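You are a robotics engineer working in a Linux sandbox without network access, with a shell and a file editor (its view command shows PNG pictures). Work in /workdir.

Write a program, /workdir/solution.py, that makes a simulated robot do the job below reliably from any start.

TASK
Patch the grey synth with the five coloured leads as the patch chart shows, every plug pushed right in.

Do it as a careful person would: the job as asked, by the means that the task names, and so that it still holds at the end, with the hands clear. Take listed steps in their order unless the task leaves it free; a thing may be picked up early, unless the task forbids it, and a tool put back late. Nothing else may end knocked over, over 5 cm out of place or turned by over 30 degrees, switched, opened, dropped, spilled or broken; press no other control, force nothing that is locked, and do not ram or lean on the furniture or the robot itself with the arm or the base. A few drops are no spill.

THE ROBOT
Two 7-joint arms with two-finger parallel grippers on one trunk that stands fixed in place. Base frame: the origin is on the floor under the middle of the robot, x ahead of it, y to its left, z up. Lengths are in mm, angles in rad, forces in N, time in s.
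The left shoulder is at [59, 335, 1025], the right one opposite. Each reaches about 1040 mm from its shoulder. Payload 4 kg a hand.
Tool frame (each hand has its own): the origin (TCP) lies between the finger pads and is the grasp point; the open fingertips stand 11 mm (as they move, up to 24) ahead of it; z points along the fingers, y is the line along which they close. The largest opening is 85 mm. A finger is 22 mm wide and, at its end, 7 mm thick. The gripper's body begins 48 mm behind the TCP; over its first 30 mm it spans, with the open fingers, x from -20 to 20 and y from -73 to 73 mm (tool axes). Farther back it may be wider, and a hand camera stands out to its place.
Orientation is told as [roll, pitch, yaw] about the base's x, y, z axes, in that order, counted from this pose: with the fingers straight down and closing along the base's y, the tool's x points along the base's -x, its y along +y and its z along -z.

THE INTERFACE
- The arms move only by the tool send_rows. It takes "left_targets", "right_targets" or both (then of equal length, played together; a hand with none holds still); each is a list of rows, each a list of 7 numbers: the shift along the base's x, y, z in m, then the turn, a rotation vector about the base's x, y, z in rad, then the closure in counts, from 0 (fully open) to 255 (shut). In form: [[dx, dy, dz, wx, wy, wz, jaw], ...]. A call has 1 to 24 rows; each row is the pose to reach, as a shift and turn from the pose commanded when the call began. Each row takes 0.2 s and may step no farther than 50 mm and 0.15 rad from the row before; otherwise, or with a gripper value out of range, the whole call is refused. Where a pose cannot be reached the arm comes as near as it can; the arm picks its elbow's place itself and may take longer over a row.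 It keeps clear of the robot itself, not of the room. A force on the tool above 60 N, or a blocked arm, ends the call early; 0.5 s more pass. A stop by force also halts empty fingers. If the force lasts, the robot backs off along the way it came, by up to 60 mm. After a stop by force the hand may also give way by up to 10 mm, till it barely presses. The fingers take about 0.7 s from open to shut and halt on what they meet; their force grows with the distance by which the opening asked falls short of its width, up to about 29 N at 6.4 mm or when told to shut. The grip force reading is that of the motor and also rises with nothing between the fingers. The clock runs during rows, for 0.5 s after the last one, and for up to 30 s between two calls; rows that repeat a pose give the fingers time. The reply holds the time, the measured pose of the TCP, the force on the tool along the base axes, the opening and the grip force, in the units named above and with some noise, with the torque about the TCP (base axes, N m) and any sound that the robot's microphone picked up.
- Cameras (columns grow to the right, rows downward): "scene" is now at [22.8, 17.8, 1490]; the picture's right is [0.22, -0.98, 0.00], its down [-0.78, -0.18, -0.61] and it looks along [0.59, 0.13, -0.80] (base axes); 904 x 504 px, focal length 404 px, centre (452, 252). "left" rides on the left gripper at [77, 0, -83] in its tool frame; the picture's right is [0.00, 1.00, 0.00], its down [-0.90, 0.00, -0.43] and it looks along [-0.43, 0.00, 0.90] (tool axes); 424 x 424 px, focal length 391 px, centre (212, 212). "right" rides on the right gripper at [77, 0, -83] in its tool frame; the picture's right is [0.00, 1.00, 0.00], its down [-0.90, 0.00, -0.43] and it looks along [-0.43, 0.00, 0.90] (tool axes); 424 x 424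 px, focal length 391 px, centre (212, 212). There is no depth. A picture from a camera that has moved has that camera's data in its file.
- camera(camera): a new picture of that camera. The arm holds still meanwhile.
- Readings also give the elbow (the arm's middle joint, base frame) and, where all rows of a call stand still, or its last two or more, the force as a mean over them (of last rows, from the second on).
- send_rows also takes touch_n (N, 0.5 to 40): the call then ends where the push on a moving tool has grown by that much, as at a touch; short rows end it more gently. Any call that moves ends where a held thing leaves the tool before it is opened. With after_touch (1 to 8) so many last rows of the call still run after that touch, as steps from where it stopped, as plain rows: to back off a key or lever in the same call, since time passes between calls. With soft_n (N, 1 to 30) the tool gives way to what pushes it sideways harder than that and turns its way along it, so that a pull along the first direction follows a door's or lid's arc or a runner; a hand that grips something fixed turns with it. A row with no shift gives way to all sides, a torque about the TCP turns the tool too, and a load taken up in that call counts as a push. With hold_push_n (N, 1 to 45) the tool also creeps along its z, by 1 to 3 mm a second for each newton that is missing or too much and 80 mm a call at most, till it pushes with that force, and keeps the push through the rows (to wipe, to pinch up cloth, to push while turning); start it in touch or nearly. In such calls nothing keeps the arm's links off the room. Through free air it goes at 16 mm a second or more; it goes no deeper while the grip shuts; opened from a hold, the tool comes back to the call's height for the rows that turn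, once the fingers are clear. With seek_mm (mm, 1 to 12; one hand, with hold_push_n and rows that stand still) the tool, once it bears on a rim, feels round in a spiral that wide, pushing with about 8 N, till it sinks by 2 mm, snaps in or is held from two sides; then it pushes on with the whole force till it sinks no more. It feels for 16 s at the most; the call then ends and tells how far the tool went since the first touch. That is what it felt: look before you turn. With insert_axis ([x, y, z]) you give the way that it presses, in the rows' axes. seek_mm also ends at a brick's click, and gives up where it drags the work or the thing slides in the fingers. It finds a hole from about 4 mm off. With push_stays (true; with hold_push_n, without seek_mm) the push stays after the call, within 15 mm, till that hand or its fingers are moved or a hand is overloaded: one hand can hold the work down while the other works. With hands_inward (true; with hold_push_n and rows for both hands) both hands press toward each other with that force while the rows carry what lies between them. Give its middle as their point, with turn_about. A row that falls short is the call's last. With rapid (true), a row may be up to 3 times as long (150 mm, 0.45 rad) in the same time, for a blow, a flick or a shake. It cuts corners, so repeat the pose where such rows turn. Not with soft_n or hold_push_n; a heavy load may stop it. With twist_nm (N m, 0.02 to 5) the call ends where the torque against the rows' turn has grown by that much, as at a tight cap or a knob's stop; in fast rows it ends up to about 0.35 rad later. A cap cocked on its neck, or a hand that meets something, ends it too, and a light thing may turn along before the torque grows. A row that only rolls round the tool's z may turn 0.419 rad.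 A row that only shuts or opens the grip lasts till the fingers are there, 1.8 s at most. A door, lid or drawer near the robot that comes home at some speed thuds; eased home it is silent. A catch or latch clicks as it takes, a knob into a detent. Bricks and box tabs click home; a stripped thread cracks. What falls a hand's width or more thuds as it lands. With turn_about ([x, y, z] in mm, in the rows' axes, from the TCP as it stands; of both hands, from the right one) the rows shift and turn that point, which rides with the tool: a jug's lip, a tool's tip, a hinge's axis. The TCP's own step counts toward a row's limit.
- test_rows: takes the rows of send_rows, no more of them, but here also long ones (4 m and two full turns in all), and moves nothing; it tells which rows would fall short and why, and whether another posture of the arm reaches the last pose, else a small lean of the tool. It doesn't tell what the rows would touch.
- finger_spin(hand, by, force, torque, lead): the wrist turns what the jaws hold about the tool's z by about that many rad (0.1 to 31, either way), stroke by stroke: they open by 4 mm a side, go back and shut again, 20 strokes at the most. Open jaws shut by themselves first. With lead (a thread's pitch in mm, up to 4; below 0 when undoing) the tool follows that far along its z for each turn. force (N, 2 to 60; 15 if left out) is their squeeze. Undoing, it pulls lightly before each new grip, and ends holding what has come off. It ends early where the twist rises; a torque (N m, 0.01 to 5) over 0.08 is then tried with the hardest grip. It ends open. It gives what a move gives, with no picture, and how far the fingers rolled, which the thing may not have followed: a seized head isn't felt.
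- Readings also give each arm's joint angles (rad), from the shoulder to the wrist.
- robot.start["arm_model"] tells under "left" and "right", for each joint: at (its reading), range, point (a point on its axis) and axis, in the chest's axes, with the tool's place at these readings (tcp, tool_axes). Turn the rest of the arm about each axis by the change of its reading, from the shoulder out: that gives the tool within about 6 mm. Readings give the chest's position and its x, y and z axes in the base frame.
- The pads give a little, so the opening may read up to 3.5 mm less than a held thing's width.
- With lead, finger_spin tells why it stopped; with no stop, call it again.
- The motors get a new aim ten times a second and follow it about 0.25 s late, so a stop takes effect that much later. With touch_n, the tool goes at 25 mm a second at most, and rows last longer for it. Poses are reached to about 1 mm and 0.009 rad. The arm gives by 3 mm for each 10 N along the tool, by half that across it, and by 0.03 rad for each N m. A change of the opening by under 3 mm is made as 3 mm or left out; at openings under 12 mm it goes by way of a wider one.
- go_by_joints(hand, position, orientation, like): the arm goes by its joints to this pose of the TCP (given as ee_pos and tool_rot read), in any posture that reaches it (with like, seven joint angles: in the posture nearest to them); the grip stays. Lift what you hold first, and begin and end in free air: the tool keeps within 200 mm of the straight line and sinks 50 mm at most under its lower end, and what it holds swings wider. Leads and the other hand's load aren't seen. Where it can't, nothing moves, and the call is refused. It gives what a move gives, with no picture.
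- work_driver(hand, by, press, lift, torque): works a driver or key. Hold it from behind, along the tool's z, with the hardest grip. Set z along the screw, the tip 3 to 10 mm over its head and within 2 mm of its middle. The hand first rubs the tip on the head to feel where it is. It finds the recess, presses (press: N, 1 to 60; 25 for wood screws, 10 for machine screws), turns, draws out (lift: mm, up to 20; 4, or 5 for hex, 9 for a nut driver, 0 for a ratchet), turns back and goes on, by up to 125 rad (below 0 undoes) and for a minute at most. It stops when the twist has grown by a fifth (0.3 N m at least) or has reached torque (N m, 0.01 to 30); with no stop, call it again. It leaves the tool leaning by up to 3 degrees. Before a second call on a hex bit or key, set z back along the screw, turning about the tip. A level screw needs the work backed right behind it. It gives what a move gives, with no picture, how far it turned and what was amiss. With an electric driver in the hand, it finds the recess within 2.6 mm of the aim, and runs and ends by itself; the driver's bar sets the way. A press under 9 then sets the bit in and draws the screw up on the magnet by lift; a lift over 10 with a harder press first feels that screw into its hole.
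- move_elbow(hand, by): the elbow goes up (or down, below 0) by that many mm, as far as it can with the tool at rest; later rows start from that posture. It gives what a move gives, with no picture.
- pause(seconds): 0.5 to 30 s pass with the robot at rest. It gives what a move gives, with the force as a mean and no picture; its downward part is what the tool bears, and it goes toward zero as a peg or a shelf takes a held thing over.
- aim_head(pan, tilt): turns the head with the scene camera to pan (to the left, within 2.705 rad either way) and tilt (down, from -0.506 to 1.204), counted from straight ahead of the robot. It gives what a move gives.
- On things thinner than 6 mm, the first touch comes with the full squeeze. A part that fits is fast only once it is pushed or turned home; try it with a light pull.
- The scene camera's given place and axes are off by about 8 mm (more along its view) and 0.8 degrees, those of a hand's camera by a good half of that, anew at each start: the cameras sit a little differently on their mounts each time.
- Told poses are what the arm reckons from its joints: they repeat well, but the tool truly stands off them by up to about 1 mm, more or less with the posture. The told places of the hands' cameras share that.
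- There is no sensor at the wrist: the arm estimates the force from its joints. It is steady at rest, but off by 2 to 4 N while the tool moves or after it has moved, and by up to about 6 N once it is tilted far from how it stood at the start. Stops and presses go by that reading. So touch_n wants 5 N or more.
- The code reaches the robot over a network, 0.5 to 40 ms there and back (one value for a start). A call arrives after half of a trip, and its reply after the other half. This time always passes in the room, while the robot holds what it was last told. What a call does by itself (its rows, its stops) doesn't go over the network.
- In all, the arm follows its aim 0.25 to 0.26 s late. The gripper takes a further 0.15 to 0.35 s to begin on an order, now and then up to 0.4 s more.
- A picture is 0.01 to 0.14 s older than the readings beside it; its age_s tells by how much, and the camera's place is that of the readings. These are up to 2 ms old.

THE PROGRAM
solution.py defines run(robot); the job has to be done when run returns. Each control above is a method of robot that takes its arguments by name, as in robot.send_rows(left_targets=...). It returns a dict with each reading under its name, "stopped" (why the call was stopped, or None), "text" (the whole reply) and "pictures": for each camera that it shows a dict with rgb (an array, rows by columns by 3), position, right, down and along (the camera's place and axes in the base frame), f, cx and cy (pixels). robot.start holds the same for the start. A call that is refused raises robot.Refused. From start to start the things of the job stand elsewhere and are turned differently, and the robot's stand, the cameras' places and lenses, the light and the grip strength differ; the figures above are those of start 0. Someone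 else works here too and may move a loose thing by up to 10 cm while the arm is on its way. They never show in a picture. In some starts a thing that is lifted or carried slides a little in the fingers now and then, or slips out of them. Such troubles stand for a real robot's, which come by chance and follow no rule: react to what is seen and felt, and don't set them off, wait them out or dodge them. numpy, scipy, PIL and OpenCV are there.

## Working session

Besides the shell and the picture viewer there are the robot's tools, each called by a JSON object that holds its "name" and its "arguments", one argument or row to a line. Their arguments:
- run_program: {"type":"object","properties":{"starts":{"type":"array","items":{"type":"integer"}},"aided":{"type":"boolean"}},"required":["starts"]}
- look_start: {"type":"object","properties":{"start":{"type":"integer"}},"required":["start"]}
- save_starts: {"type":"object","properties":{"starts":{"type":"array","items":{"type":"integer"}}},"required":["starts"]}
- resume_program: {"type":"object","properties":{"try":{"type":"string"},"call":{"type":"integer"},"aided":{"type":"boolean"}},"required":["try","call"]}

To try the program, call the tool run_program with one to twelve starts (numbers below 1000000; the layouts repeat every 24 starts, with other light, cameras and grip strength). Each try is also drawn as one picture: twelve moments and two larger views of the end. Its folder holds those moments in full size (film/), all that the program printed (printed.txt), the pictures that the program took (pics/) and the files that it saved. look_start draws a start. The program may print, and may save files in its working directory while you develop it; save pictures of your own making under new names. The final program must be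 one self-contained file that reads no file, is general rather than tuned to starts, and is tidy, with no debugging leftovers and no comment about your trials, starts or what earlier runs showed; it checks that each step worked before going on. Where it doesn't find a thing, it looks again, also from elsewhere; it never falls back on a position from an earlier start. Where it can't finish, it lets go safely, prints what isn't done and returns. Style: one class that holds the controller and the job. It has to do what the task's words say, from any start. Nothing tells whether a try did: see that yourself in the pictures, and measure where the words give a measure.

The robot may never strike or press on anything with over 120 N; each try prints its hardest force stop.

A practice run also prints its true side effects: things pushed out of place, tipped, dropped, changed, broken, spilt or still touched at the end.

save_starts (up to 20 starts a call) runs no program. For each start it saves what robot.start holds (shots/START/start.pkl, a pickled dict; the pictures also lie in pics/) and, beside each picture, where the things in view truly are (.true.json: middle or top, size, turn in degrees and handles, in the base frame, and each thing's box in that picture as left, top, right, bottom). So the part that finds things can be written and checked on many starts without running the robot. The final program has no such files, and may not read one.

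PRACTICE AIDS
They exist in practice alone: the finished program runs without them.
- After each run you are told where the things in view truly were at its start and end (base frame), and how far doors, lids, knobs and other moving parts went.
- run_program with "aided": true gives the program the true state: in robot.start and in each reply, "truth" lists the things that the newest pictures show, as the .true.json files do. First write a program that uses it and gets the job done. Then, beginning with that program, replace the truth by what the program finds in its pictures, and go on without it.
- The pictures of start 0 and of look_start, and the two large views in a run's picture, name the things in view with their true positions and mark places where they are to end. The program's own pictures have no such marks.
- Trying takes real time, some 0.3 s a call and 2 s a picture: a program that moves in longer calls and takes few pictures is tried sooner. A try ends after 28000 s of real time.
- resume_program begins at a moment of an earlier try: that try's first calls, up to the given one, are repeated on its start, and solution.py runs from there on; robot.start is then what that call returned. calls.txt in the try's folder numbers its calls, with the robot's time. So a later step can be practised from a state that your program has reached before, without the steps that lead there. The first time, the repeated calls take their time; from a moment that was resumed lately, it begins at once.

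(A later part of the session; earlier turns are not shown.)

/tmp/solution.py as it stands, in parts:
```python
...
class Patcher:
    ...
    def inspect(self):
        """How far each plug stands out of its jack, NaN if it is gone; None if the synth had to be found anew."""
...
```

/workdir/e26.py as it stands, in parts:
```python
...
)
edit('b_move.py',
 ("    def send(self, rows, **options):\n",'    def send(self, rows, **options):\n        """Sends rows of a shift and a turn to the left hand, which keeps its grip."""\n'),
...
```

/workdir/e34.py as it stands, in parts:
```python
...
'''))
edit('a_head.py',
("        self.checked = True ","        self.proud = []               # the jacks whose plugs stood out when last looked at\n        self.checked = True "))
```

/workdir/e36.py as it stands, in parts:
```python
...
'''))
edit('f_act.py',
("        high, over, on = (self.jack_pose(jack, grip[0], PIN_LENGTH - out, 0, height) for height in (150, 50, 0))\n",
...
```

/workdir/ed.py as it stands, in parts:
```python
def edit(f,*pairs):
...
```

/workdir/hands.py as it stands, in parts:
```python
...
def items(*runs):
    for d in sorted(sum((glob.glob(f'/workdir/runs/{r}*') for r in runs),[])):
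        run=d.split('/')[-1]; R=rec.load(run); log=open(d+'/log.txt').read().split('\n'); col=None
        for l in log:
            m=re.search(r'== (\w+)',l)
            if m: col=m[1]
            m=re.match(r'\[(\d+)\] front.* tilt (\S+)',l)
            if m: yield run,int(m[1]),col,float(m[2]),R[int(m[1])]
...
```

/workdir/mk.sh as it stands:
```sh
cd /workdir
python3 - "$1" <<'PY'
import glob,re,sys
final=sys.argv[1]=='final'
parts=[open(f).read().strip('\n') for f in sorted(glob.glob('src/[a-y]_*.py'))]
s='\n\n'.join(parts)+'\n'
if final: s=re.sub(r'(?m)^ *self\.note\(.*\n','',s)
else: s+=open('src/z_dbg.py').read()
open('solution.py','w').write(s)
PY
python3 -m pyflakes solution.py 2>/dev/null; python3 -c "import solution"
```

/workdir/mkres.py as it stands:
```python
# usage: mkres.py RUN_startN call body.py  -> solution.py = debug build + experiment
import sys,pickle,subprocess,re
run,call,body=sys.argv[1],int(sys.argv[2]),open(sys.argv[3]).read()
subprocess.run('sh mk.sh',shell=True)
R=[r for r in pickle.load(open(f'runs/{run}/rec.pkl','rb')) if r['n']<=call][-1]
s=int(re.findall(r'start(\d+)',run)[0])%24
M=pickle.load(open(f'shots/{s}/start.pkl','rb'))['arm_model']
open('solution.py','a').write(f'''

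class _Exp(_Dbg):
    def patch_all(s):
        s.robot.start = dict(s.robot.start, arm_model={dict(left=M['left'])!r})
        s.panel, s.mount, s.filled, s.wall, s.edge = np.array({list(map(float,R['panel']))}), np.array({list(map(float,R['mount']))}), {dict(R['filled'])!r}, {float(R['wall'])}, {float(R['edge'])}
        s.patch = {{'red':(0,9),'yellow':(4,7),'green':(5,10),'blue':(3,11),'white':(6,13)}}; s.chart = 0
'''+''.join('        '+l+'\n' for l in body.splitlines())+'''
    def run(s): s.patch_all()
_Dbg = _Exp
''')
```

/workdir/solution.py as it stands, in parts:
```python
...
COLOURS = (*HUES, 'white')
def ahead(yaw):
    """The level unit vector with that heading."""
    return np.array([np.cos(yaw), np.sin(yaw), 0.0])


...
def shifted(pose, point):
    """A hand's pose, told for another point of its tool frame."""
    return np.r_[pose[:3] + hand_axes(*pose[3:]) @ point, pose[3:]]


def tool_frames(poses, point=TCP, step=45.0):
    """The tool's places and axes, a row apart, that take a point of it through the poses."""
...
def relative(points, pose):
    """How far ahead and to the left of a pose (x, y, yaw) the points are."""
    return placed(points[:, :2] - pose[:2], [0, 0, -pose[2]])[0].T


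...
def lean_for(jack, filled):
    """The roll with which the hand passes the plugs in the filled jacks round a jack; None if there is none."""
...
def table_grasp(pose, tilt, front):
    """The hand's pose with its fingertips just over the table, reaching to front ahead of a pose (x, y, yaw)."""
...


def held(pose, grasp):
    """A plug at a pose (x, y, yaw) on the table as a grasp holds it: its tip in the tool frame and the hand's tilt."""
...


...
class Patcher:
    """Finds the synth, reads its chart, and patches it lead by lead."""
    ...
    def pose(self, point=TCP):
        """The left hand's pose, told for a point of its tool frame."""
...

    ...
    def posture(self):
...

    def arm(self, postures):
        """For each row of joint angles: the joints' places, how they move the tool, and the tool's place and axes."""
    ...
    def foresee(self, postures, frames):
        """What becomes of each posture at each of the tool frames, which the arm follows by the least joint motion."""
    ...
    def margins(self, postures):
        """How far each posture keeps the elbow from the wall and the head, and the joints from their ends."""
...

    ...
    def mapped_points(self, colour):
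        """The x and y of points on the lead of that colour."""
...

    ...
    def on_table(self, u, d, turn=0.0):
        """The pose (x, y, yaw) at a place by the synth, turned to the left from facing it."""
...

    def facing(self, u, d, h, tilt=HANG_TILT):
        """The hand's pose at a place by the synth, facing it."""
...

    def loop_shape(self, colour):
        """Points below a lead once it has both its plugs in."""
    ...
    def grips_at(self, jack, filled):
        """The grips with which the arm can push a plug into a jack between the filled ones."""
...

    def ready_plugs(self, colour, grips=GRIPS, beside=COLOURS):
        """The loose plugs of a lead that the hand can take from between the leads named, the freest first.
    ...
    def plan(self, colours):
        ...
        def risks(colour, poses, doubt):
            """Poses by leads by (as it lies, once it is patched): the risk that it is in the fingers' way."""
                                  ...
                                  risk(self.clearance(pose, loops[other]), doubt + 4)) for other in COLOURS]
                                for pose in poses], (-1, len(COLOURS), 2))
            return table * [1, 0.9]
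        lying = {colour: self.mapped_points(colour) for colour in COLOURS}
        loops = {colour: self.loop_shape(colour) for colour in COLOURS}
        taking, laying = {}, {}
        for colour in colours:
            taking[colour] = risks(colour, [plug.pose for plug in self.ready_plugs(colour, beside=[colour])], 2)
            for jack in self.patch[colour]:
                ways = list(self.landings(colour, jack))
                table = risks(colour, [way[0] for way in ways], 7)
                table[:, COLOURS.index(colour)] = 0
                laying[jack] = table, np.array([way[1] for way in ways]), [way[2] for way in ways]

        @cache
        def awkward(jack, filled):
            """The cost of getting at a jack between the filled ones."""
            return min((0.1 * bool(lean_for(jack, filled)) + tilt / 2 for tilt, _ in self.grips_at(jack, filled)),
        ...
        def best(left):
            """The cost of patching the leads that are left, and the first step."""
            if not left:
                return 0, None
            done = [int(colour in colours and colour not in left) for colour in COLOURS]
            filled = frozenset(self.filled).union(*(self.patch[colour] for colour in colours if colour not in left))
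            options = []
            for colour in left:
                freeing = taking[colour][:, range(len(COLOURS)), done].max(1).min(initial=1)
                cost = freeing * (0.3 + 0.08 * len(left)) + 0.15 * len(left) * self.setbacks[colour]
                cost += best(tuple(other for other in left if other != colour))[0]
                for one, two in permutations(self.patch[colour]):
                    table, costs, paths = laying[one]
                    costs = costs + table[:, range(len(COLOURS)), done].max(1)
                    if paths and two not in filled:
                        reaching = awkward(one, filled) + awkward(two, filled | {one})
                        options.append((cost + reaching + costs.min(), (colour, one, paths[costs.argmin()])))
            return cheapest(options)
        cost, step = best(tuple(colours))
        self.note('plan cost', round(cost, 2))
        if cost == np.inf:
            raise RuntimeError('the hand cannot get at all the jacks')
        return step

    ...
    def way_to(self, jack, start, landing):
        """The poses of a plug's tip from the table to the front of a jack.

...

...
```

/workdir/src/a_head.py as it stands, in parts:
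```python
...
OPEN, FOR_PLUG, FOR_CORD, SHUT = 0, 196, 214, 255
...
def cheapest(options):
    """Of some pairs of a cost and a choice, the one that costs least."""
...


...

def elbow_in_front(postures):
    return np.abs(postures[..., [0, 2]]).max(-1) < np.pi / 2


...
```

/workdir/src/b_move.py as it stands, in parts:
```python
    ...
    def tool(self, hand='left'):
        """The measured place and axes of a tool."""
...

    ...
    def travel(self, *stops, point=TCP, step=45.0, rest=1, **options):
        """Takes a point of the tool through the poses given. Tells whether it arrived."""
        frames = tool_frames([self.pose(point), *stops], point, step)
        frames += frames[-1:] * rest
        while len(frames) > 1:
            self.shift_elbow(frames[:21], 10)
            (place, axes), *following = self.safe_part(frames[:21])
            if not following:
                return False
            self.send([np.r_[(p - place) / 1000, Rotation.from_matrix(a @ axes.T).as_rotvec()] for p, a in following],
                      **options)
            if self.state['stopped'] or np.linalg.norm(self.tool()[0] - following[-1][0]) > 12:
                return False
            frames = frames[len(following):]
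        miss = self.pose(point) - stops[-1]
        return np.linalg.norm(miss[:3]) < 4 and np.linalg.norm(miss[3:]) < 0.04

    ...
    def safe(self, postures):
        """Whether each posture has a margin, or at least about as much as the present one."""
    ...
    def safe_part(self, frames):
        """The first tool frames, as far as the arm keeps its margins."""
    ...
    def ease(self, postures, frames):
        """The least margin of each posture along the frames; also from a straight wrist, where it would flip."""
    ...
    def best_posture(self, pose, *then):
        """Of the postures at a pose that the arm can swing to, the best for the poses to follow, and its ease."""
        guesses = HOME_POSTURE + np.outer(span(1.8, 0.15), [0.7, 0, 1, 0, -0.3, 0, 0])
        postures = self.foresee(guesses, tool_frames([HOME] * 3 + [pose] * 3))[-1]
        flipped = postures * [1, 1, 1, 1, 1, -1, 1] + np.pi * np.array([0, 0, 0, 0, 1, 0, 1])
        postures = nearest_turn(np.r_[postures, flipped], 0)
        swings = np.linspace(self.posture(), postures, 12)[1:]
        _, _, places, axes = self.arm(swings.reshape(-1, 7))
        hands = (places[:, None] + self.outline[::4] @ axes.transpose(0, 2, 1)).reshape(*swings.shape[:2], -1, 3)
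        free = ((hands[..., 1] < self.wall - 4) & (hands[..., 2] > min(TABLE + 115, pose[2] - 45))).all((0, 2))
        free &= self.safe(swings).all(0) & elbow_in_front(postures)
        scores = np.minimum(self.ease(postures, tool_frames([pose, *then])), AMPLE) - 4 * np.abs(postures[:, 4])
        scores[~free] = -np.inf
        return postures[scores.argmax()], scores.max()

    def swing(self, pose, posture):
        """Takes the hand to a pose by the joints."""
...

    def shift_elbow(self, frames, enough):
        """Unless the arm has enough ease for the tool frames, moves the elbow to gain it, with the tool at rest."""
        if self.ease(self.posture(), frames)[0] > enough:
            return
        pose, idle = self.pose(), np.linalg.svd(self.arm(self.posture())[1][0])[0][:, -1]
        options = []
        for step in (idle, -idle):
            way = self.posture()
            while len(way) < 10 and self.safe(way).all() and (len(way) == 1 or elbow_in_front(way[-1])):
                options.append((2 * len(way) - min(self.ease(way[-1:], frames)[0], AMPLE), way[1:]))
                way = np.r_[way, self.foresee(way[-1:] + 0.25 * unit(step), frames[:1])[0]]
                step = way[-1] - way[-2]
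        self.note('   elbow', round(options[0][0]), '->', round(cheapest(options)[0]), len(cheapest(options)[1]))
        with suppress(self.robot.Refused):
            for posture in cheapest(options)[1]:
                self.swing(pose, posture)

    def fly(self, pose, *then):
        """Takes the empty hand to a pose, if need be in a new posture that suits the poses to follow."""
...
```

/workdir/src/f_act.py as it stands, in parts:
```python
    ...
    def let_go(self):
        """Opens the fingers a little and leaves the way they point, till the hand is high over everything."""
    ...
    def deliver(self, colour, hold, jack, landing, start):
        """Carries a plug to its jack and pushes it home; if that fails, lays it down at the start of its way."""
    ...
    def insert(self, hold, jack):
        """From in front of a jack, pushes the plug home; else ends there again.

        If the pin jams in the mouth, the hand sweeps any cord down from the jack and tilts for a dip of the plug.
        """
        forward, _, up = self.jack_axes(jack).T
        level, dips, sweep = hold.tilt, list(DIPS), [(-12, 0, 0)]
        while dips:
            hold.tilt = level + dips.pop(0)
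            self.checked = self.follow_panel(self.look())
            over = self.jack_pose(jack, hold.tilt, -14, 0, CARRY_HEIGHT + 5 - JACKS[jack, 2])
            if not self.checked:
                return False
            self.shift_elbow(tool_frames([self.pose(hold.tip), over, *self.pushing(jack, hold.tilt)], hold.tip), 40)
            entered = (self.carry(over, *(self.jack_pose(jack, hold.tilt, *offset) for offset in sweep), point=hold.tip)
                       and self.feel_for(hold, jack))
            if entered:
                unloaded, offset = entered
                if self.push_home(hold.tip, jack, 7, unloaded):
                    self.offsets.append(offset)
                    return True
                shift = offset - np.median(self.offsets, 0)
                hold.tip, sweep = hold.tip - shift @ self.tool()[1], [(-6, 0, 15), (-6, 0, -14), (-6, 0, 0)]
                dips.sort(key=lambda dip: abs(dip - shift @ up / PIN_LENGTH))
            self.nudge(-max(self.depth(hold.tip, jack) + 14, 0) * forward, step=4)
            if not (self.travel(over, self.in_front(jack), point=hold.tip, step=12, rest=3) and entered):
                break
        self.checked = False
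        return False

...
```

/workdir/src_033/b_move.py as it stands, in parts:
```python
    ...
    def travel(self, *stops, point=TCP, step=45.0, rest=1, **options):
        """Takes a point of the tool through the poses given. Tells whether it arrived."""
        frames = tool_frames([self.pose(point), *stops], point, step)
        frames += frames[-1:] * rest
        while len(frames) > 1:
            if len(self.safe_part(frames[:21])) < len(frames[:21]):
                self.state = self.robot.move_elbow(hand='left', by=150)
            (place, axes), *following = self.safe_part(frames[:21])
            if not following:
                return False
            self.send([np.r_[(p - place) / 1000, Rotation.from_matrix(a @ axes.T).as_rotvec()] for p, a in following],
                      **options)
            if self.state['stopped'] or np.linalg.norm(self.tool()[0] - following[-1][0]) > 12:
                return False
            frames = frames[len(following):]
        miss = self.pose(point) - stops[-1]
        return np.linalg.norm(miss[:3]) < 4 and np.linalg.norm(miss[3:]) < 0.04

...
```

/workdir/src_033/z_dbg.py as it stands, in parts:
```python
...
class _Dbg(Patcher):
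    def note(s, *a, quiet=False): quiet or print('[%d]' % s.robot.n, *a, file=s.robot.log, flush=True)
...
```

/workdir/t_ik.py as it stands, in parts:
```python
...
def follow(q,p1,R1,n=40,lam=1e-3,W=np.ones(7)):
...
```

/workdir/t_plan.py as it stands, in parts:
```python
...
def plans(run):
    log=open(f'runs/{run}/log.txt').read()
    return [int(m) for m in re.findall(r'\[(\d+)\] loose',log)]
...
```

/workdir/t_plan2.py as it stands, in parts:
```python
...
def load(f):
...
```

```bash
cd /workdir && cat > t_tail.py <<'EOF'
import glob,re,numpy as np,t_plan2
from solution import *
for f in sorted(glob.glob('/tmp/maps/*')):
    run,n=re.findall(r'maps/(.*)_(\d+).gz',f)[0]; n=int(n); log=open(f'runs/{run}/log.txt').read()
    m=re.search(r'\[%d\] == (\w+) (\d+) \((-?\d+), (-?\d+), (-?\d+)\)'%n,log)
    if not m: continue
    p=t_plan2.load(f); col=m[1]; pose=p.on_table(int(m[3]),int(m[4]),np.radians(int(m[5])))
    done=set(p.filled.values()); rest=log[m.end():]; rest=rest[:rest.find('] == ')] if '] == ' in rest else rest
    if not done: continue
    pts=np.concatenate([p.loop_shape(c) for c in done]); al,asd=relative(pts,pose)
    near=(np.abs(asd)<4)&(al<-5)&(al>-130)
    from scipy.spatial import KDTree
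    cross=(KDTree(pts).query(p.mapped_points(col))[0]<3).sum()
    if near.any() or 'stalled' in rest: print(run,'L',int(run.split('start')[1])%24,n,col,m[3],m[4],m[5],'tail crossed at',np.round(al[near].max(initial=-999)),'cross',cross,'STALL'*('stalled' in rest),'probes',rest.count(' probe '))
EOF
python3 t_tail.py
```

```text
032_start1072 L 16 404 red -66 78 -25 tail crossed at -23.0 cross 24 STALL probes 0
032_start1072 L 16 428 red -62 74 -20 tail crossed at -30.0 cross 33  probes 1
032_start150001 L 1 319 white -24 99 159 tail crossed at -39.0 cross 16  probes 0
032_start150051 L 3 351 red -66 83 8 tail crossed at -29.0 cross 9  probes 1
032_start150101 L 5 318 red -32 99 11 tail crossed at -28.0 cross 31  probes 3
033_start150376 L 16 332 red -68 77 -31 tail crossed at -20.0 cross 29 STALL probes 0
033_start150376 L 16 354 red -64 74 -30 tail crossed at -25.0 cross 35 STALL probes 0
033_start150376 L 16 400 red -211 0 -16 tail crossed at -999.0 cross 16 STALL probes 1
033_start150476 L 20 335 red 225 209 -141 tail crossed at -999.0 cross 61 STALL probes 0
036_start200008 L 16 335 red -67 76 -31 tail crossed at -22.0 cross 32 STALL probes 0
036_start200012 L 20 341 red 225 193 -131 tail crossed at -127.0 cross 24 STALL probes 0
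036_start200012 L 20 542 red -4 166 106 tail crossed at -23.0 cross 31  probes 1
036_start200018 L 2 101 green -248 -75 -10 tail crossed at -999.0 cross 0 STALL probes 0
036_start200019 L 3 354 red -66 83 8 tail crossed at -29.0 cross 12  probes 2
036_start200021 L 5 322 red -31 100 11 tail crossed at -27.0 cross 16  probes 1
```

```bash
cd /workdir && cat > t_plan3.py <<'EOF'
import glob,re,sys,numpy as np,t_plan2,solution,inspect,textwrap
from solution import *
src=textwrap.dedent(inspect.getsource(Patcher.plan))
src=src.replace("return 0, None","return 0, ()").replace("cost += best(tuple(other for other in left if other != colour))[0]","c2,chain=best(tuple(other for other in left if other != colour)); cost+=c2")
src=src.replace("(colour, one, paths[costs.argmin()])","(f'{colour[0]}{one}[f{freeing:.2f} r{reaching:.2f} l{costs.min():.2f}]',)+(chain or ())").replace("return step","return round(cost,2),' '.join(step)")
def variant(w):
    s=src.replace("        for jack in self.patch[colour]:\n            ways","""        tails = [plug.pose - 40 * ahead(plug.pose[2]) for plug in self.ready_plugs(colour, beside=[colour])]
        taking[colour][..., 1] = np.maximum(taking[colour], %f * risks(colour, tails, 2))[..., 1]
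        for jack in self.patch[colour]:
            ways"""%w,1)
    g=dict(vars(solution)); exec(s,g); return g['plan']
V={w:variant(w) for w in map(float,sys.argv[1].split(','))}
seen=set()
for f in sorted(glob.glob('/tmp/maps/*')):
    run,n=re.findall(r'maps/(.*)_(\d+).gz',f)[0]; L=int(run.split('start')[1])%24
    if L in seen or (len(sys.argv)>2 and str(L) not in sys.argv[2].split(',')): continue
    seen.add(L); p=t_plan2.load(f); last=None
    for w,plan in V.items():
        r=plan(p,list(COLOURS))
        if re.sub(r'\[.*?\]','',r[1])!=last: print('L',L,w,*r)
        last=re.sub(r'\[.*?\]','',r[1])
EOF
time python3 t_plan3.py 0,0.6,1,2
```

```text
L 16 0.0 2.7 w13[f0.00 r0.26 l0.00] g10[f1.00 r0.26 l0.02] b11[f0.01 r0.36 l0.11] y7[f0.00 r0.26 l0.18] r9[f0.69 r0.36 l0.00]
L 1 0.0 2.14 b3[f0.00 r0.26 l0.11] g10[f0.00 r0.36 l0.03] y7[f0.03 r0.26 l0.10] r9[f0.00 r0.36 l0.00] w13[f0.80 r0.26 l0.08]
L 2 0.0 2.47 b3[f0.00 r0.26 l0.08] g10[f0.00 r0.49 l0.10] w13[f0.00 r0.26 l0.24] y4[f0.82 r0.26 l0.05] r9[f0.00 r0.36 l0.00]
L 3 0.0 2.05 b3[f0.00 r0.26 l0.04] g10[f0.00 r0.36 l0.01] y4[f0.16 r0.26 l0.03] w13[f0.11 r0.26 l0.18] r9[f0.41 r0.36 l0.00]
L 3 1.0 2.25 b3[f0.00 r0.26 l0.04] g10[f0.00 r0.36 l0.01] y4[f0.16 r0.26 l0.03] r9[f0.41 r0.36 l0.00] w13[f0.84 r0.26 l0.08]
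L 4 0.0 2.29 b3[f0.76 r0.26 l0.00] g10[f0.00 r0.36 l0.00] y4[f0.00 r0.26 l0.04] r9[f0.00 r0.36 l0.00] w13[f0.37 r0.26 l0.08]
L 5 0.0 2.01 w13[f0.00 r0.26 l0.25] g5[f0.00 r0.26 l0.03] b11[f0.00 r0.36 l0.00] y4[f0.04 r0.26 l0.00] r9[f0.55 r0.36 l0.00]
L 6 0.0 2.54 b3[f0.00 r0.26 l0.06] g10[f1.00 r0.36 l0.02] y4[f0.35 r0.26 l0.09] w13[f0.04 r0.26 l0.05] r9[f0.00 r0.36 l0.00]
L 6 0.6 2.61 w13[f0.00 r0.26 l0.00] g10[f1.00 r0.26 l0.02] b11[f0.00 r0.36 l0.06] y4[f0.71 r0.26 l0.09] r9[f0.00 r0.36 l0.00]
L 7 0.0 2.41 b3[f0.00 r0.26 l0.06] g10[f0.00 r0.36 l0.02] y7[f0.00 r0.26 l0.11] r9[f0.74 r0.36 l0.00] w13[f0.79 r0.26 l0.08]
L 8 0.0 2.38 b3[f0.00 r0.26 l0.05] g10[f0.00 r0.36 l0.01] y4[f0.55 r0.26 l0.06] r9[f0.00 r0.36 l0.00] w13[f1.00 r0.26 l0.08]
L 9 0.0 2.05 b3[f0.00 r0.26 l0.03] g10[f0.00 r0.36 l0.00] y7[f0.00 r0.26 l0.11] r9[f0.00 r0.36 l0.00] w13[f0.85 r0.26 l0.08]
L 10 0.0 1.84 b3[f0.00 r0.26 l0.00] g10[f0.00 r0.36 l0.00] w13[f0.00 r0.26 l0.15] y4[f0.27 r0.26 l0.07] r9[f0.00 r0.36 l0.00]
L 11 0.0 1.86 w13[f0.00 r0.26 l0.00] g5[f0.00 r0.26 l0.00] b11[f0.00 r0.36 l0.00] y4[f0.78 r0.26 l0.00] r9[f0.00 r0.36 l0.00]
L 12 0.0 2.01 b3[f0.00 r0.26 l0.00] g10[f0.00 r0.36 l0.00] w13[f0.00 r0.26 l0.03] y7[f0.81 r0.26 l0.10] r9[f0.00 r0.36 l0.00]
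L 13 0.0 1.99 g10[f0.00 r0.26 l0.03] b11[f0.00 r0.36 l0.05] y4[f0.00 r0.26 l0.02] r9[f0.01 r0.36 l0.00] w13[f0.78 r0.26 l0.08]
L 14 0.0 2.11 b3[f0.00 r0.26 l0.01] g10[f0.00 r0.36 l0.00] y7[f0.00 r0.26 l0.11] r9[f0.22 r0.36 l0.00] w13[f0.83 r0.26 l0.08]
L 15 0.0 2.43 b3[f0.00 r0.26 l0.05] g10[f0.15 r0.36 l0.01] y7[f0.00 r0.26 l0.10] w13[f0.82 r0.26 l0.05] r9[f0.65 r0.36 l0.00]
L 17 0.0 1.88 b3[f0.00 r0.26 l0.00] g10[f0.00 r0.36 l0.00] y7[f0.02 r0.26 l0.18] r9[f0.00 r0.36 l0.01] w13[f0.26 r0.26 l0.08]
L 18 0.0 2.01 b3[f0.00 r0.26 l0.00] g10[f0.00 r0.36 l0.00] w13[f0.00 r0.26 l0.04] y4[f0.85 r0.26 l0.08] r9[f0.00 r0.36 l0.00]
L 19 0.0 2.21 b3[f0.00 r0.26 l0.10] g10[f0.00 r0.36 l0.03] y7[f0.03 r0.26 l0.18] w13[f0.69 r0.26 l0.05] r9[f0.05 r0.36 l0.00]
L 19 1.0 2.24 w13[f0.00 r0.26 l0.00] g10[f0.00 r0.26 l0.03] b11[f0.00 r0.36 l0.11] y7[f0.85 r0.26 l0.18] r9[f0.05 r0.36 l0.00]
L 20 0.0 1.92 w13[f0.00 r0.26 l0.24] g5[f0.00 r0.26 l0.07] b11[f0.00 r0.36 l0.03] y4[f0.12 r0.26 l0.00] r9[f0.05 r0.36 l0.00]
L 21 0.0 1.97 g5[f0.00 r0.26 l0.03] b11[f0.00 r0.36 l0.00] y4[f0.00 r0.26 l0.00] w13[f0.08 r0.26 l0.10] r9[f0.52 r0.36 l0.10]
L 22 0.0 1.86 b3[f0.00 r0.26 l0.00] g10[f0.00 r0.36 l0.00] w13[f0.00 r0.26 l0.09] y4[f0.51 r0.26 l0.03] r9[f0.00 r0.36 l0.00]
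L 0 0.0 1.97 b3[f0.00 r0.26 l0.00] g10[f0.00 r0.36 l0.00] w13[f0.00 r0.26 l0.02] y4[f0.84 r0.26 l0.06] r9[f0.00 r0.36 l0.00]
real	1m14.146s
user	1m18.250s
sys	0m1.868s
```

```bash
cd /workdir && cat > t_plan4.py <<'EOF'
import glob,re,sys,numpy as np,t_plan2,solution
from solution import *
p=t_plan2.load('/tmp/maps/036_start200008_262.gz')
print(p.filled)
for jack,filled in ((7,{0,9}),(7,{0,9,4}),(4,{0,9}),(9,set()),(0,{9}),(9,{0})):
    f=set(p.filled)|filled; print(jack,filled,lean_for(jack,frozenset(f)),p.grips_at(jack,f))
EOF
python3 t_plan4.py
```

```text
{13: 'white', 6: 'white', 10: 'green', 5: 'green', 11: 'blue', 3: 'blue'}
7 {0, 9} None []
7 {0, 9, 4} None []
4 {0, 9} 0 [(0.26, 9.0), (0.26, 4.0), (0.39, 5.0), (0.52, 6.0)]
9 set() -0.5235987755982988 [(0.26, 9.0), (0.26, 4.0), (0.39, 5.0), (0.52, 6.0)]
0 {9} 0 [(0.26, 9.0), (0.26, 4.0), (0.39, 5.0), (0.52, 6.0)]
9 {0} None []
```

```bash
cd /workdir && cat > t_elb2.py <<'EOF'
import pickle, numpy as np, sys
from solution import *
np.set_printoptions(precision=2, suppress=True, linewidth=200)
run='036_start200018'
R=[r for r in pickle.load(open(f'runs/{run}/rec.pkl','rb')) if r['n']<=104][-1]
st=pickle.load(open('shots/2/start.pkl','rb'))
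class Rb: start=st
p=Patcher(Rb); p.state=R['state']; p.panel=R['panel']; p.filled=R['filled']; p.wall=R['wall']; p.edge=R['edge']
print(R['n'], p.panel, p.wall, p.posture(), p.pose())
pose=p.on_table(-248,-74,np.radians(-11)); grasp=table_grasp(pose,0.52,6); hold=held(pose,grasp); tip=hold.tip
way=p.way_to(10,shifted(grasp,tip),[p.facing(144,105,360)])
def show(q,frames):
    c=p.foresee(q,frames)
    for f,x,m in zip(frames,c,p.margins(c)): print('  ',f[0].round(),x[0],p.arm(x)[0][0,3].round(),m.round())
print('as chosen'); show(p.posture(),tool_frames([p.pose(tip),shifted(grasp,tip),*way[:2]],tip))
print('after shift'); show(np.array([[0.43,0.92,0.61,1.79,-1.67,0.36,1.35]]),tool_frames([shifted(grasp,tip),*way[:2]],tip))
EOF
python3 t_elb2.py; grep -h -A12 "== green 10 (-24" runs/0{24,25,29,32,33}_*/log.txt | grep -E "==|elbow|posture|stall" | cut -c1-150
```

```text
104 [692.81  60.44   0.25] 492.4912539852603 [[ 0.51  0.73  0.73  1.71 -0.81  0.61  0.55]] [645.8  314.5  855.8    0.07   0.01   0.35]
as chosen
   [646. 315. 856.] [ 0.51  0.73  0.73  1.71 -0.81  0.61  0.55] [ 312.  198. 1336.] [164.]
   [660. 316. 823.] [ 0.44  0.77  0.62  1.74 -0.92  0.46  0.67] [ 331.  211. 1324.] [157.]
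   [674. 317. 790.] [ 0.33  0.81  0.44  1.76 -1.06  0.28  0.84] [ 353.  238. 1313.] [153.]
   [689. 318. 757.] [ 0.1   0.86  0.09  1.76 -1.21  0.01  1.09] [ 378.  304. 1299.] [113.]
   [689. 318. 801.] [ 0.32  0.8   0.44  1.77 -1.23  0.25  1.01] [ 351.  238. 1315.] [153.]
   [689. 318. 846.] [ 0.43  0.75  0.62  1.75 -1.09  0.39  0.84] [ 326.  215. 1330.] [157.]
   [664. 312. 879.] [ 0.51  0.67  0.69  1.8  -1.02  0.43  0.78] [ 294.  208. 1353.] [145.]
   [640. 306. 912.] [ 0.6   0.58  0.79  1.85 -0.93  0.47  0.71] [ 258.  203. 1374.] [136.]
   [616. 301. 945.] [ 0.71  0.5   0.9   1.88 -0.82  0.52  0.62] [ 221.  201. 1392.] [129.]
   [591. 295. 979.] [ 0.84  0.42  1.02  1.9  -0.69  0.58  0.52] [ 183.  204. 1407.] [104.]
   [ 567.  289. 1012.] [ 1.01  0.33  1.16  1.91 -0.55  0.64  0.4 ] [ 144.  214. 1421.] [88.]
   [ 543.  283. 1045.] [ 1.23  0.24  1.32  1.9  -0.37  0.7   0.24] [ 105.  234. 1432.] [87.]
   [ 519.  277. 1078.] [ 1.6   0.12  1.59  1.87 -0.14  0.77  0.03] [  70.  274. 1442.] [113.]
   [ 494.  271. 1111.] [ 2.16  0.14  2.17  1.83 -0.14  0.88  0.04] [  36.  268. 1441.] [100.]
after shift
   [689. 318. 757.] [ 0.42  0.94  0.6   1.78 -1.67  0.37  1.35] [ 374.  196. 1271.] [151.]
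   [689. 318. 801.] [ 0.44  0.85  0.63  1.77 -1.4   0.38  1.11] [ 351.  201. 1300.] [152.]
   [689. 318. 846.] [ 0.5   0.79  0.74  1.75 -1.21  0.46  0.92] [ 327.  192. 1319.] [156.]
   [664. 312. 879.] [ 0.57  0.7   0.81  1.81 -1.13  0.49  0.86] [ 295.  187. 1343.] [145.]
   [640. 306. 912.] [ 0.66  0.62  0.9   1.85 -1.03  0.53  0.79] [ 260.  184. 1365.] [136.]
   [616. 301. 945.] [ 0.77  0.54  1.    1.88 -0.91  0.57  0.7 ] [ 224.  183. 1384.] [119.]
   [591. 295. 979.] [ 0.9   0.46  1.12  1.9  -0.78  0.62  0.6 ] [ 185.  186. 1400.] [93.]
   [ 567.  289. 1012.] [ 1.06  0.38  1.26  1.91 -0.64  0.68  0.48] [ 146.  195. 1414.] [74.]
   [ 543.  283. 1045.] [ 1.28  0.3   1.44  1.9  -0.49  0.74  0.35] [ 107.  210. 1426.] [66.]
   [ 519.  277. 1078.] [ 1.59  0.22  1.7   1.87 -0.34  0.81  0.22] [  70.  231. 1434.] [71.]
   [ 494.  271. 1111.] [ 1.94  0.22  2.04  1.84 -0.29  0.92  0.18] [  38.  233. 1434.] [66.]
[91] == green 10 (-248, -75, -10) room 36 landing [144. 105. 360.]
[91]    posture 2 -> 2 [ 0.08  0.64  0.05  1.68  0.02  0.47 -0.14]
[127] == green 5 (174, 177, -90) room 100 landing None
[99] == green 10 (-248, -75, -11) room 36 landing [144. 105. 360.]
[99]    posture 1 -> 1 [ 0.07  0.64  0.04  1.69  0.02  0.47 -0.11]
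[97] == green 10 (-248, -75, -10) room 36 landing [144. 105. 360.]
[97]    posture 1 -> 1 [ 0.08  0.64  0.05  1.69  0.02  0.47 -0.14]
```

```bash
cd /workdir && cat > /tmp/e2.py <<'EOF'
from ed import edit
edit('b_move.py',
("self.safe(swings).all(0) & elbow_in_front(postures)", "self.safe(swings).all(0) & (swivel(postures) < np.pi / 2)"),
("(len(way) == 1 or elbow_in_front(way[-1]))", "swivel(way[-1]) <= max(swivel(way[0]), np.pi / 2)"))
edit('a_head.py',
("""def elbow_in_front(postures):
    return np.abs(postures[..., [0, 2]]).max(-1) < np.pi / 2
""", """def swivel(postures):
    \"\"\"How far the upper arm is turned about itself; beyond a quarter turn the elbow goes behind the shoulder.\"\"\"
    return np.abs(postures[..., [0, 2]]).max(-1)
"""))
EOF
PYTHONPATH=/workdir python3 /tmp/e2.py && cat > /tmp/body.py <<'EOF'
s.jaw = SHUT
hold = held(s.on_table(-248,-74,np.radians(-11)), s.pose())
s.note('hold', hold.tip, hold.tilt)
path = [s.facing(144, 105, 360), s.facing(134, 105, 303), s.facing(66, 78, 225)]
s.deliver('green', hold, 10, path, s.pose(hold.tip))
s.note(s.filled)
s.let_go()
EOF
python3 mkres.py 036_start200018 115 /tmp/body.py
```

```text
(no output)
```

{"name": "resume_program", "arguments": {
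  "try": "036_start200018",
  "call": 115
}}

```text
start 200018: the program ran to its end; ended at 314 s after 35 calls; force stops 0; side effects: none; picture: runs/037_start200018/film.png
truly, at the start (base frame, mm): green patch lead middle [613.0, 293.0, 733.0]; green plug middle [703.0, 319.0, 736.0], turned -86.0 degrees; green plug middle [706.0, 277.0, 736.0], turned -86.0 degrees; red patch lead middle [463.0, 219.0, 733.0]; red plug middle [557.0, 223.0, 736.0], turned -101.0 degrees; red plug middle [549.0, 181.0, 736.0], turned -101.0 degrees; white patch lead middle [490.0, 142.0, 733.0]; white plug middle [583.0, 137.0, 736.0], turned -106.0 degrees; white plug middle [572.0, 96.0, 736.0], turned -106.0 degrees; yellow patch lead middle [488.0, 61.0, 733.0]; yellow plug middle [581.0, 46.0, 736.0], turned -112.0 degrees; yellow plug middle [565.0, 7.0, 736.0], turned -112.0 degrees; blue patch lead middle [504.0, -106.0, 733.0]; blue plug middle [590.0, -68.0, 736.0], turned -79.0 degrees; blue plug middle [598.0, -109.0, 736.0], turned -79.0 degrees; model head middle [511.0, -256.0, 740.0], turned -60.0 degrees
truly, at the end (base frame, mm): green patch lead middle [566.0, -12.0, 745.0]; green plug middle [683.0, 48.0, 767.0], turned -75.0 degrees; green plug middle [556.0, -144.0, 736.0], turned -169.0 degrees; red patch lead middle [463.0, 219.0, 733.0]; red plug middle [557.0, 223.0, 736.0], turned -101.0 degrees; red plug middle [549.0, 181.0, 736.0], turned -101.0 degrees; white patch lead middle [490.0, 142.0, 733.0]; white plug middle [583.0, 137.0, 736.0], turned -106.0 degrees; white plug middle [572.0, 96.0, 736.0], turned -106.0 degrees; yellow patch lead middle [488.0, 61.0, 733.0]; yellow plug middle [581.0, 46.0, 736.0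], turned -112.0 degrees; yellow plug middle [565.0, 7.0, 736.0], turned -113.0 degrees; blue patch lead middle [599.0, 24.0, 765.0]; blue plug middle [678.0, 67.0, 802.0], turned -76.0 degrees; blue plug middle [692.0, 12.0, 767.0], turned -76.0 degrees; patch synth middle [740.0, 73.0, 780.0], turned -76.0 degrees
filled 3 time 314.4 attempts 0
```

```bash
cd /workdir && cat runs/037_*/log.txt | cut -c1-200
```

```text
[0] hold [26.37  0.   39.86] 0.5220008644232144
[3]    elbow 69 -> 69 0
[4]    elbow 69 -> 48 2
[7]    elbow 46 -> -49 7
[19]    follow [-0.06  0.09  0.06] [0.09 0.08 0.07 0.09 0.19 0.04 0.08]
[25]  probe 0.0 0.0 0.52 [ 5.16 -0.12 -0.85] [-4.4  0.8  1.1] roll 0.52
[26]  push 12.0 [ 9.22  0.03 -0.78] [-6.4  2.1  0.2] 
[27]  push 12.0 [ 9.78  0.19 -0.46] [-3.8  0.8 -0.1] 
[28]  push 16.0 [10.47  0.01 -0.81] [-9.8  0.9  1.5] 
[29]  push 16.0 [13.96  0.15 -1.07] [-3.3  0.8  0.3] SNAP
[30]  push 19.5 [15.31 -0.12 -0.87] [-8.  -0.2  1. ] 
[31]  push 19.5 [15.45 -0.03 -0.76] [-5.7  0.9  1. ] 
[32] {3: 'blue', 11: 'blue', 10: 'green'}
[35] end 314.4 real 88 elbow -296 3
```

```bash
cd /workdir && cat > /tmp/e3.py <<'EOF'
from ed import edit
edit('b_move.py',
("""            self.shift_elbow(frames[:21], 10)
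""", """            if len(self.safe_part(frames[:21])) < len(frames[:21]):
                self.shift_elbow(frames[:21])
"""),
("""    def shift_elbow(self, frames, enough):
        \"\"\"Unless the arm has enough ease for the tool frames, moves the elbow to gain it, with the tool at rest.\"\"\"
        if self.ease(self.posture(), frames)[0] > enough:
            return
""", """    def shift_elbow(self, frames):
        \"\"\"With the tool at rest, moves the elbow in small steps to where it suits the tool frames to follow.\"\"\"
"""),
("2 * len(way) - min(", "3 * len(way) - min("),
("len(cheapest(options)[1]))", "n := len(cheapest(options)[1]), quiet=not n and options[0][0] < -30)"),
)
edit('f_act.py', ("hold.tilt)], hold.tip), 40)", "hold.tilt)], hold.tip))"))
EOF
PYTHONPATH=/workdir python3 /tmp/e3.py && sh mk.sh && sed -n '/def shift_elbow/,/def fly/p' src/b_move.py
```

```text
    def shift_elbow(self, frames):
        """With the tool at rest, moves the elbow in small steps to where it suits the tool frames to follow."""
        pose, idle = self.pose(), np.linalg.svd(self.arm(self.posture())[1][0])[0][:, -1]
        options = []
        for step in (idle, -idle):
            way = self.posture()
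            while len(way) < 10 and self.safe(way).all() and swivel(way[-1]) <= max(swivel(way[0]), np.pi / 2):
                options.append((3 * len(way) - min(self.ease(way[-1:], frames)[0], AMPLE), way[1:]))
                way = np.r_[way, self.foresee(way[-1:] + 0.25 * unit(step), frames[:1])[0]]
                step = way[-1] - way[-2]
        self.note('   elbow', round(options[0][0]), '->', round(cheapest(options)[0]), n := len(cheapest(options)[1]), quiet=not n and options[0][0] < -30)
        with suppress(self.robot.Refused):
            for posture in cheapest(options)[1]:
                self.swing(pose, posture)

    def fly(self, pose, *then):
```

```bash
cd /workdir && cat > /tmp/body.py <<'EOF'
s.jaw = OPEN
s.fly(np.array([520,200,1050,0,0,0.3]))
for x in (500, 470, 450, 435, 425, 415, 408):
    s.travel(np.array([x,230,1000,0,0,0.45]), rest=3)
    for sg in (1,-1):
        pose, idle = s.pose(), np.linalg.svd(s.arm(s.posture())[1][0])[0][:, -1]
        idle = idle*np.sign(idle[0]+idle[2])*sg
        q0 = s.posture()[0]; q = s.foresee(s.posture() + 0.25*idle, [s.tool()])[0,0]; t=s.state['time_s']
        try: s.swing(pose, q)
        except s.robot.Refused as e: s.note('refused', str(e)[:100])
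        s.note(x, q0, 'asked', q-q0, 'off', s.posture()[0]-q, round(s.state['time_s']-t,1), (s.pose()-pose)[:3])
EOF
python3 mkres.py 036_start200018 104 /tmp/body.py
```

```text
(no output)
```

{"name": "resume_program", "arguments": {
  "try": "036_start200018",
  "call": 104
}}

```text
start 200018: the program ran to its end; ended at 233 s after 22 calls; force stops 0; side effects: none; picture: runs/038_start200018/film.png
truly, at the start (base frame, mm): green patch lead middle [613.0, 293.0, 733.0]; green plug middle [703.0, 319.0, 736.0], turned -86.0 degrees; green plug middle [706.0, 277.0, 736.0], turned -86.0 degrees; red patch lead middle [463.0, 219.0, 733.0]; red plug middle [557.0, 223.0, 736.0], turned -101.0 degrees; red plug middle [549.0, 181.0, 736.0], turned -101.0 degrees; white patch lead middle [490.0, 142.0, 733.0]; white plug middle [583.0, 137.0, 736.0], turned -106.0 degrees; white plug middle [572.0, 96.0, 736.0], turned -106.0 degrees; yellow patch lead middle [488.0, 61.0, 733.0]; yellow plug middle [581.0, 46.0, 736.0], turned -112.0 degrees; yellow plug middle [565.0, 7.0, 736.0], turned -112.0 degrees; blue patch lead middle [504.0, -106.0, 733.0]; blue plug middle [590.0, -68.0, 736.0], turned -79.0 degrees; blue plug middle [598.0, -109.0, 736.0], turned -79.0 degrees; model head middle [511.0, -256.0, 740.0], turned -60.0 degrees
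truly, at the end (base frame, mm): green patch lead middle [613.0, 293.0, 733.0]; green plug middle [703.0, 319.0, 736.0], turned -86.0 degrees; green plug middle [706.0, 277.0, 736.0], turned -86.0 degrees; red patch lead middle [463.0, 219.0, 733.0]; red plug middle [557.0, 223.0, 736.0], turned -101.0 degrees; red plug middle [549.0, 181.0, 736.0], turned -101.0 degrees; white patch lead middle [490.0, 142.0, 733.0]; white plug middle [583.0, 137.0, 736.0], turned -106.0 degrees; white plug middle [572.0, 96.0, 736.0], turned -106.0 degrees; yellow patch lead middle [488.0, 61.0, 733.0]; yellow plug middle [581.0, 46.0, 736.0], turned -112.0 degrees; yellow plug middle [565.0, 7.0, 736.0], turned -113.0 degrees; blue patch lead middle [599.0, 23.0, 765.0]; blue plug middle [678.0, 67.0, 802.0], turned -76.0 degrees; blue plug middle [692.0, 12.0, 767.0], turned -76.0 degrees; model hip block middle [515.0, -360.0, 742.0], turned -78.0 degrees
filled 2 time 233.1 attempts 0
```

```bash
cd /workdir && cat runs/038_*/log.txt | cut -c1-220
```

```text
[3] 500 [ 1.34  0.23  1.24  2.01 -0.25  0.62  0.01] asked [ 0.07  0.06  0.13  0.   -0.13  0.03  0.13] off [-0.02 -0.02 -0.04 -0.    0.04 -0.01 -0.04] 1.0 [-0.1 -0.3  0. ]
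[4] 500 [ 1.4   0.27  1.33  2.01 -0.34  0.64  0.1 ] asked [-0.08 -0.05 -0.14 -0.    0.12 -0.02 -0.12] off [-0.01 -0.01 -0.02  0.    0.02 -0.   -0.02] 1.2 [ 0.   0.2 -0.4]
[6] 470 [ 1.55  0.1   1.32  2.09  0.02  0.58 -0.26] asked [ 0.08  0.05  0.13 -0.   -0.12  0.01  0.12] off [-0.02 -0.02 -0.04  0.    0.04 -0.   -0.04] 1.0 [ 0.1 -0.2  0. ]
[7] 470 [ 1.61  0.14  1.42  2.09 -0.06  0.59 -0.18] asked [-0.11 -0.04 -0.15 -0.    0.1  -0.   -0.1 ] off [ 0.   -0.    0.    0.    0.01 -0.   -0.  ] 1.2 [0.1 0.3 0.2]
[9] 450 [ 1.66 -0.03  1.29  2.14  0.33  0.61 -0.59] asked [ 0.16 -0.03  0.14 -0.    0.06  0.01 -0.06] off [-0.1   0.02 -0.08  0.   -0.04 -0.01  0.04] 0.9 [-0.1 -0.1  0. ]
[10] 450 [ 1.73 -0.04  1.35  2.14  0.35  0.61 -0.61] asked [-0.17  0.02 -0.16 -0.   -0.04 -0.    0.04] off [ 0.07 -0.01  0.06  0.    0.02 -0.   -0.01] 1.2 [ 0.1  0.2 -0.1]
[12] 435 [ 1.6  -0.1   1.15  2.17  0.47  0.65 -0.76] asked [ 0.16 -0.05  0.12  0.    0.09  0.03 -0.09] off [-0.06  0.02 -0.04  0.   -0.03 -0.01  0.04] 1.1 [-0.1  0.  -0.1]
[13] 435 [ 1.71 -0.13  1.23  2.17  0.53  0.67 -0.82] asked [-0.16  0.04 -0.13 -0.   -0.08 -0.02  0.08] off [ 0.05 -0.01  0.04  0.    0.02  0.   -0.02] 1.0 [0.1 0.1 0.1]
[15] 425 [ 1.57 -0.13  1.07  2.19  0.53  0.67 -0.84] asked [ 0.16 -0.05  0.11  0.    0.09  0.04 -0.09] off [-0.07  0.02 -0.05  0.   -0.04 -0.02  0.05] 1.0 [ 0.   0.  -0.1]
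[16] 425 [ 1.66 -0.16  1.13  2.19  0.58  0.69 -0.89] asked [-0.17  0.04 -0.13 -0.   -0.08 -0.03  0.08] off [ 0.04 -0.01  0.03  0.    0.02  0.01 -0.02] 1.1 [0.1 0.1 0. ]
[18] 415 [ 1.51 -0.15  0.97  2.21  0.56  0.69 -0.89] asked [ 0.16 -0.05  0.11 -0.    0.09  0.04 -0.09] off [-0.06  0.02 -0.04  0.   -0.03 -0.02  0.04] 1.0 [ 0.  -0.1 -0.2]
[19] 415 [ 1.61 -0.18  1.05  2.21  0.61  0.72 -0.94] asked [-0.17  0.04 -0.13 -0.   -0.08 -0.03  0.08] off [-0.07  0.01 -0.06 -0.   -0.03 -0.01  0.03] 1.3 [ 0.  -0.1  0.1]
[21] 408 [ 1.37 -0.14  0.84  2.22  0.53  0.68 -0.87] asked [ 0.17 -0.04  0.13  0.    0.07  0.03 -0.08] off [ 0.04 -0.01  0.03  0.    0.02  0.01 -0.02] 1.3 [-0.1 -0.1  0. ]
[22] 408 [ 1.58 -0.2   1.    2.23  0.62  0.72 -0.97] asked [-0.17  0.04 -0.13 -0.   -0.08 -0.03  0.08] off [-0.08  0.01 -0.06 -0.   -0.03 -0.01  0.03] 1.3 [0.1 0.1 0.1]
[22] end 233.1 real 11 elbow -102 2
```

```bash
cd /workdir && sh mk.sh && cp -r src src_039 && python3 -c "
print([(s,s%24) for s in (240002,240009,240010,240011,240012,240013,240014,240015,240016,240017,240018,240019)])"
```

```text
[(240002, 2), (240009, 9), (240010, 10), (240011, 11), (240012, 12), (240013, 13), (240014, 14), (240015, 15), (240016, 16), (240017, 17), (240018, 18), (240019, 19)]
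```

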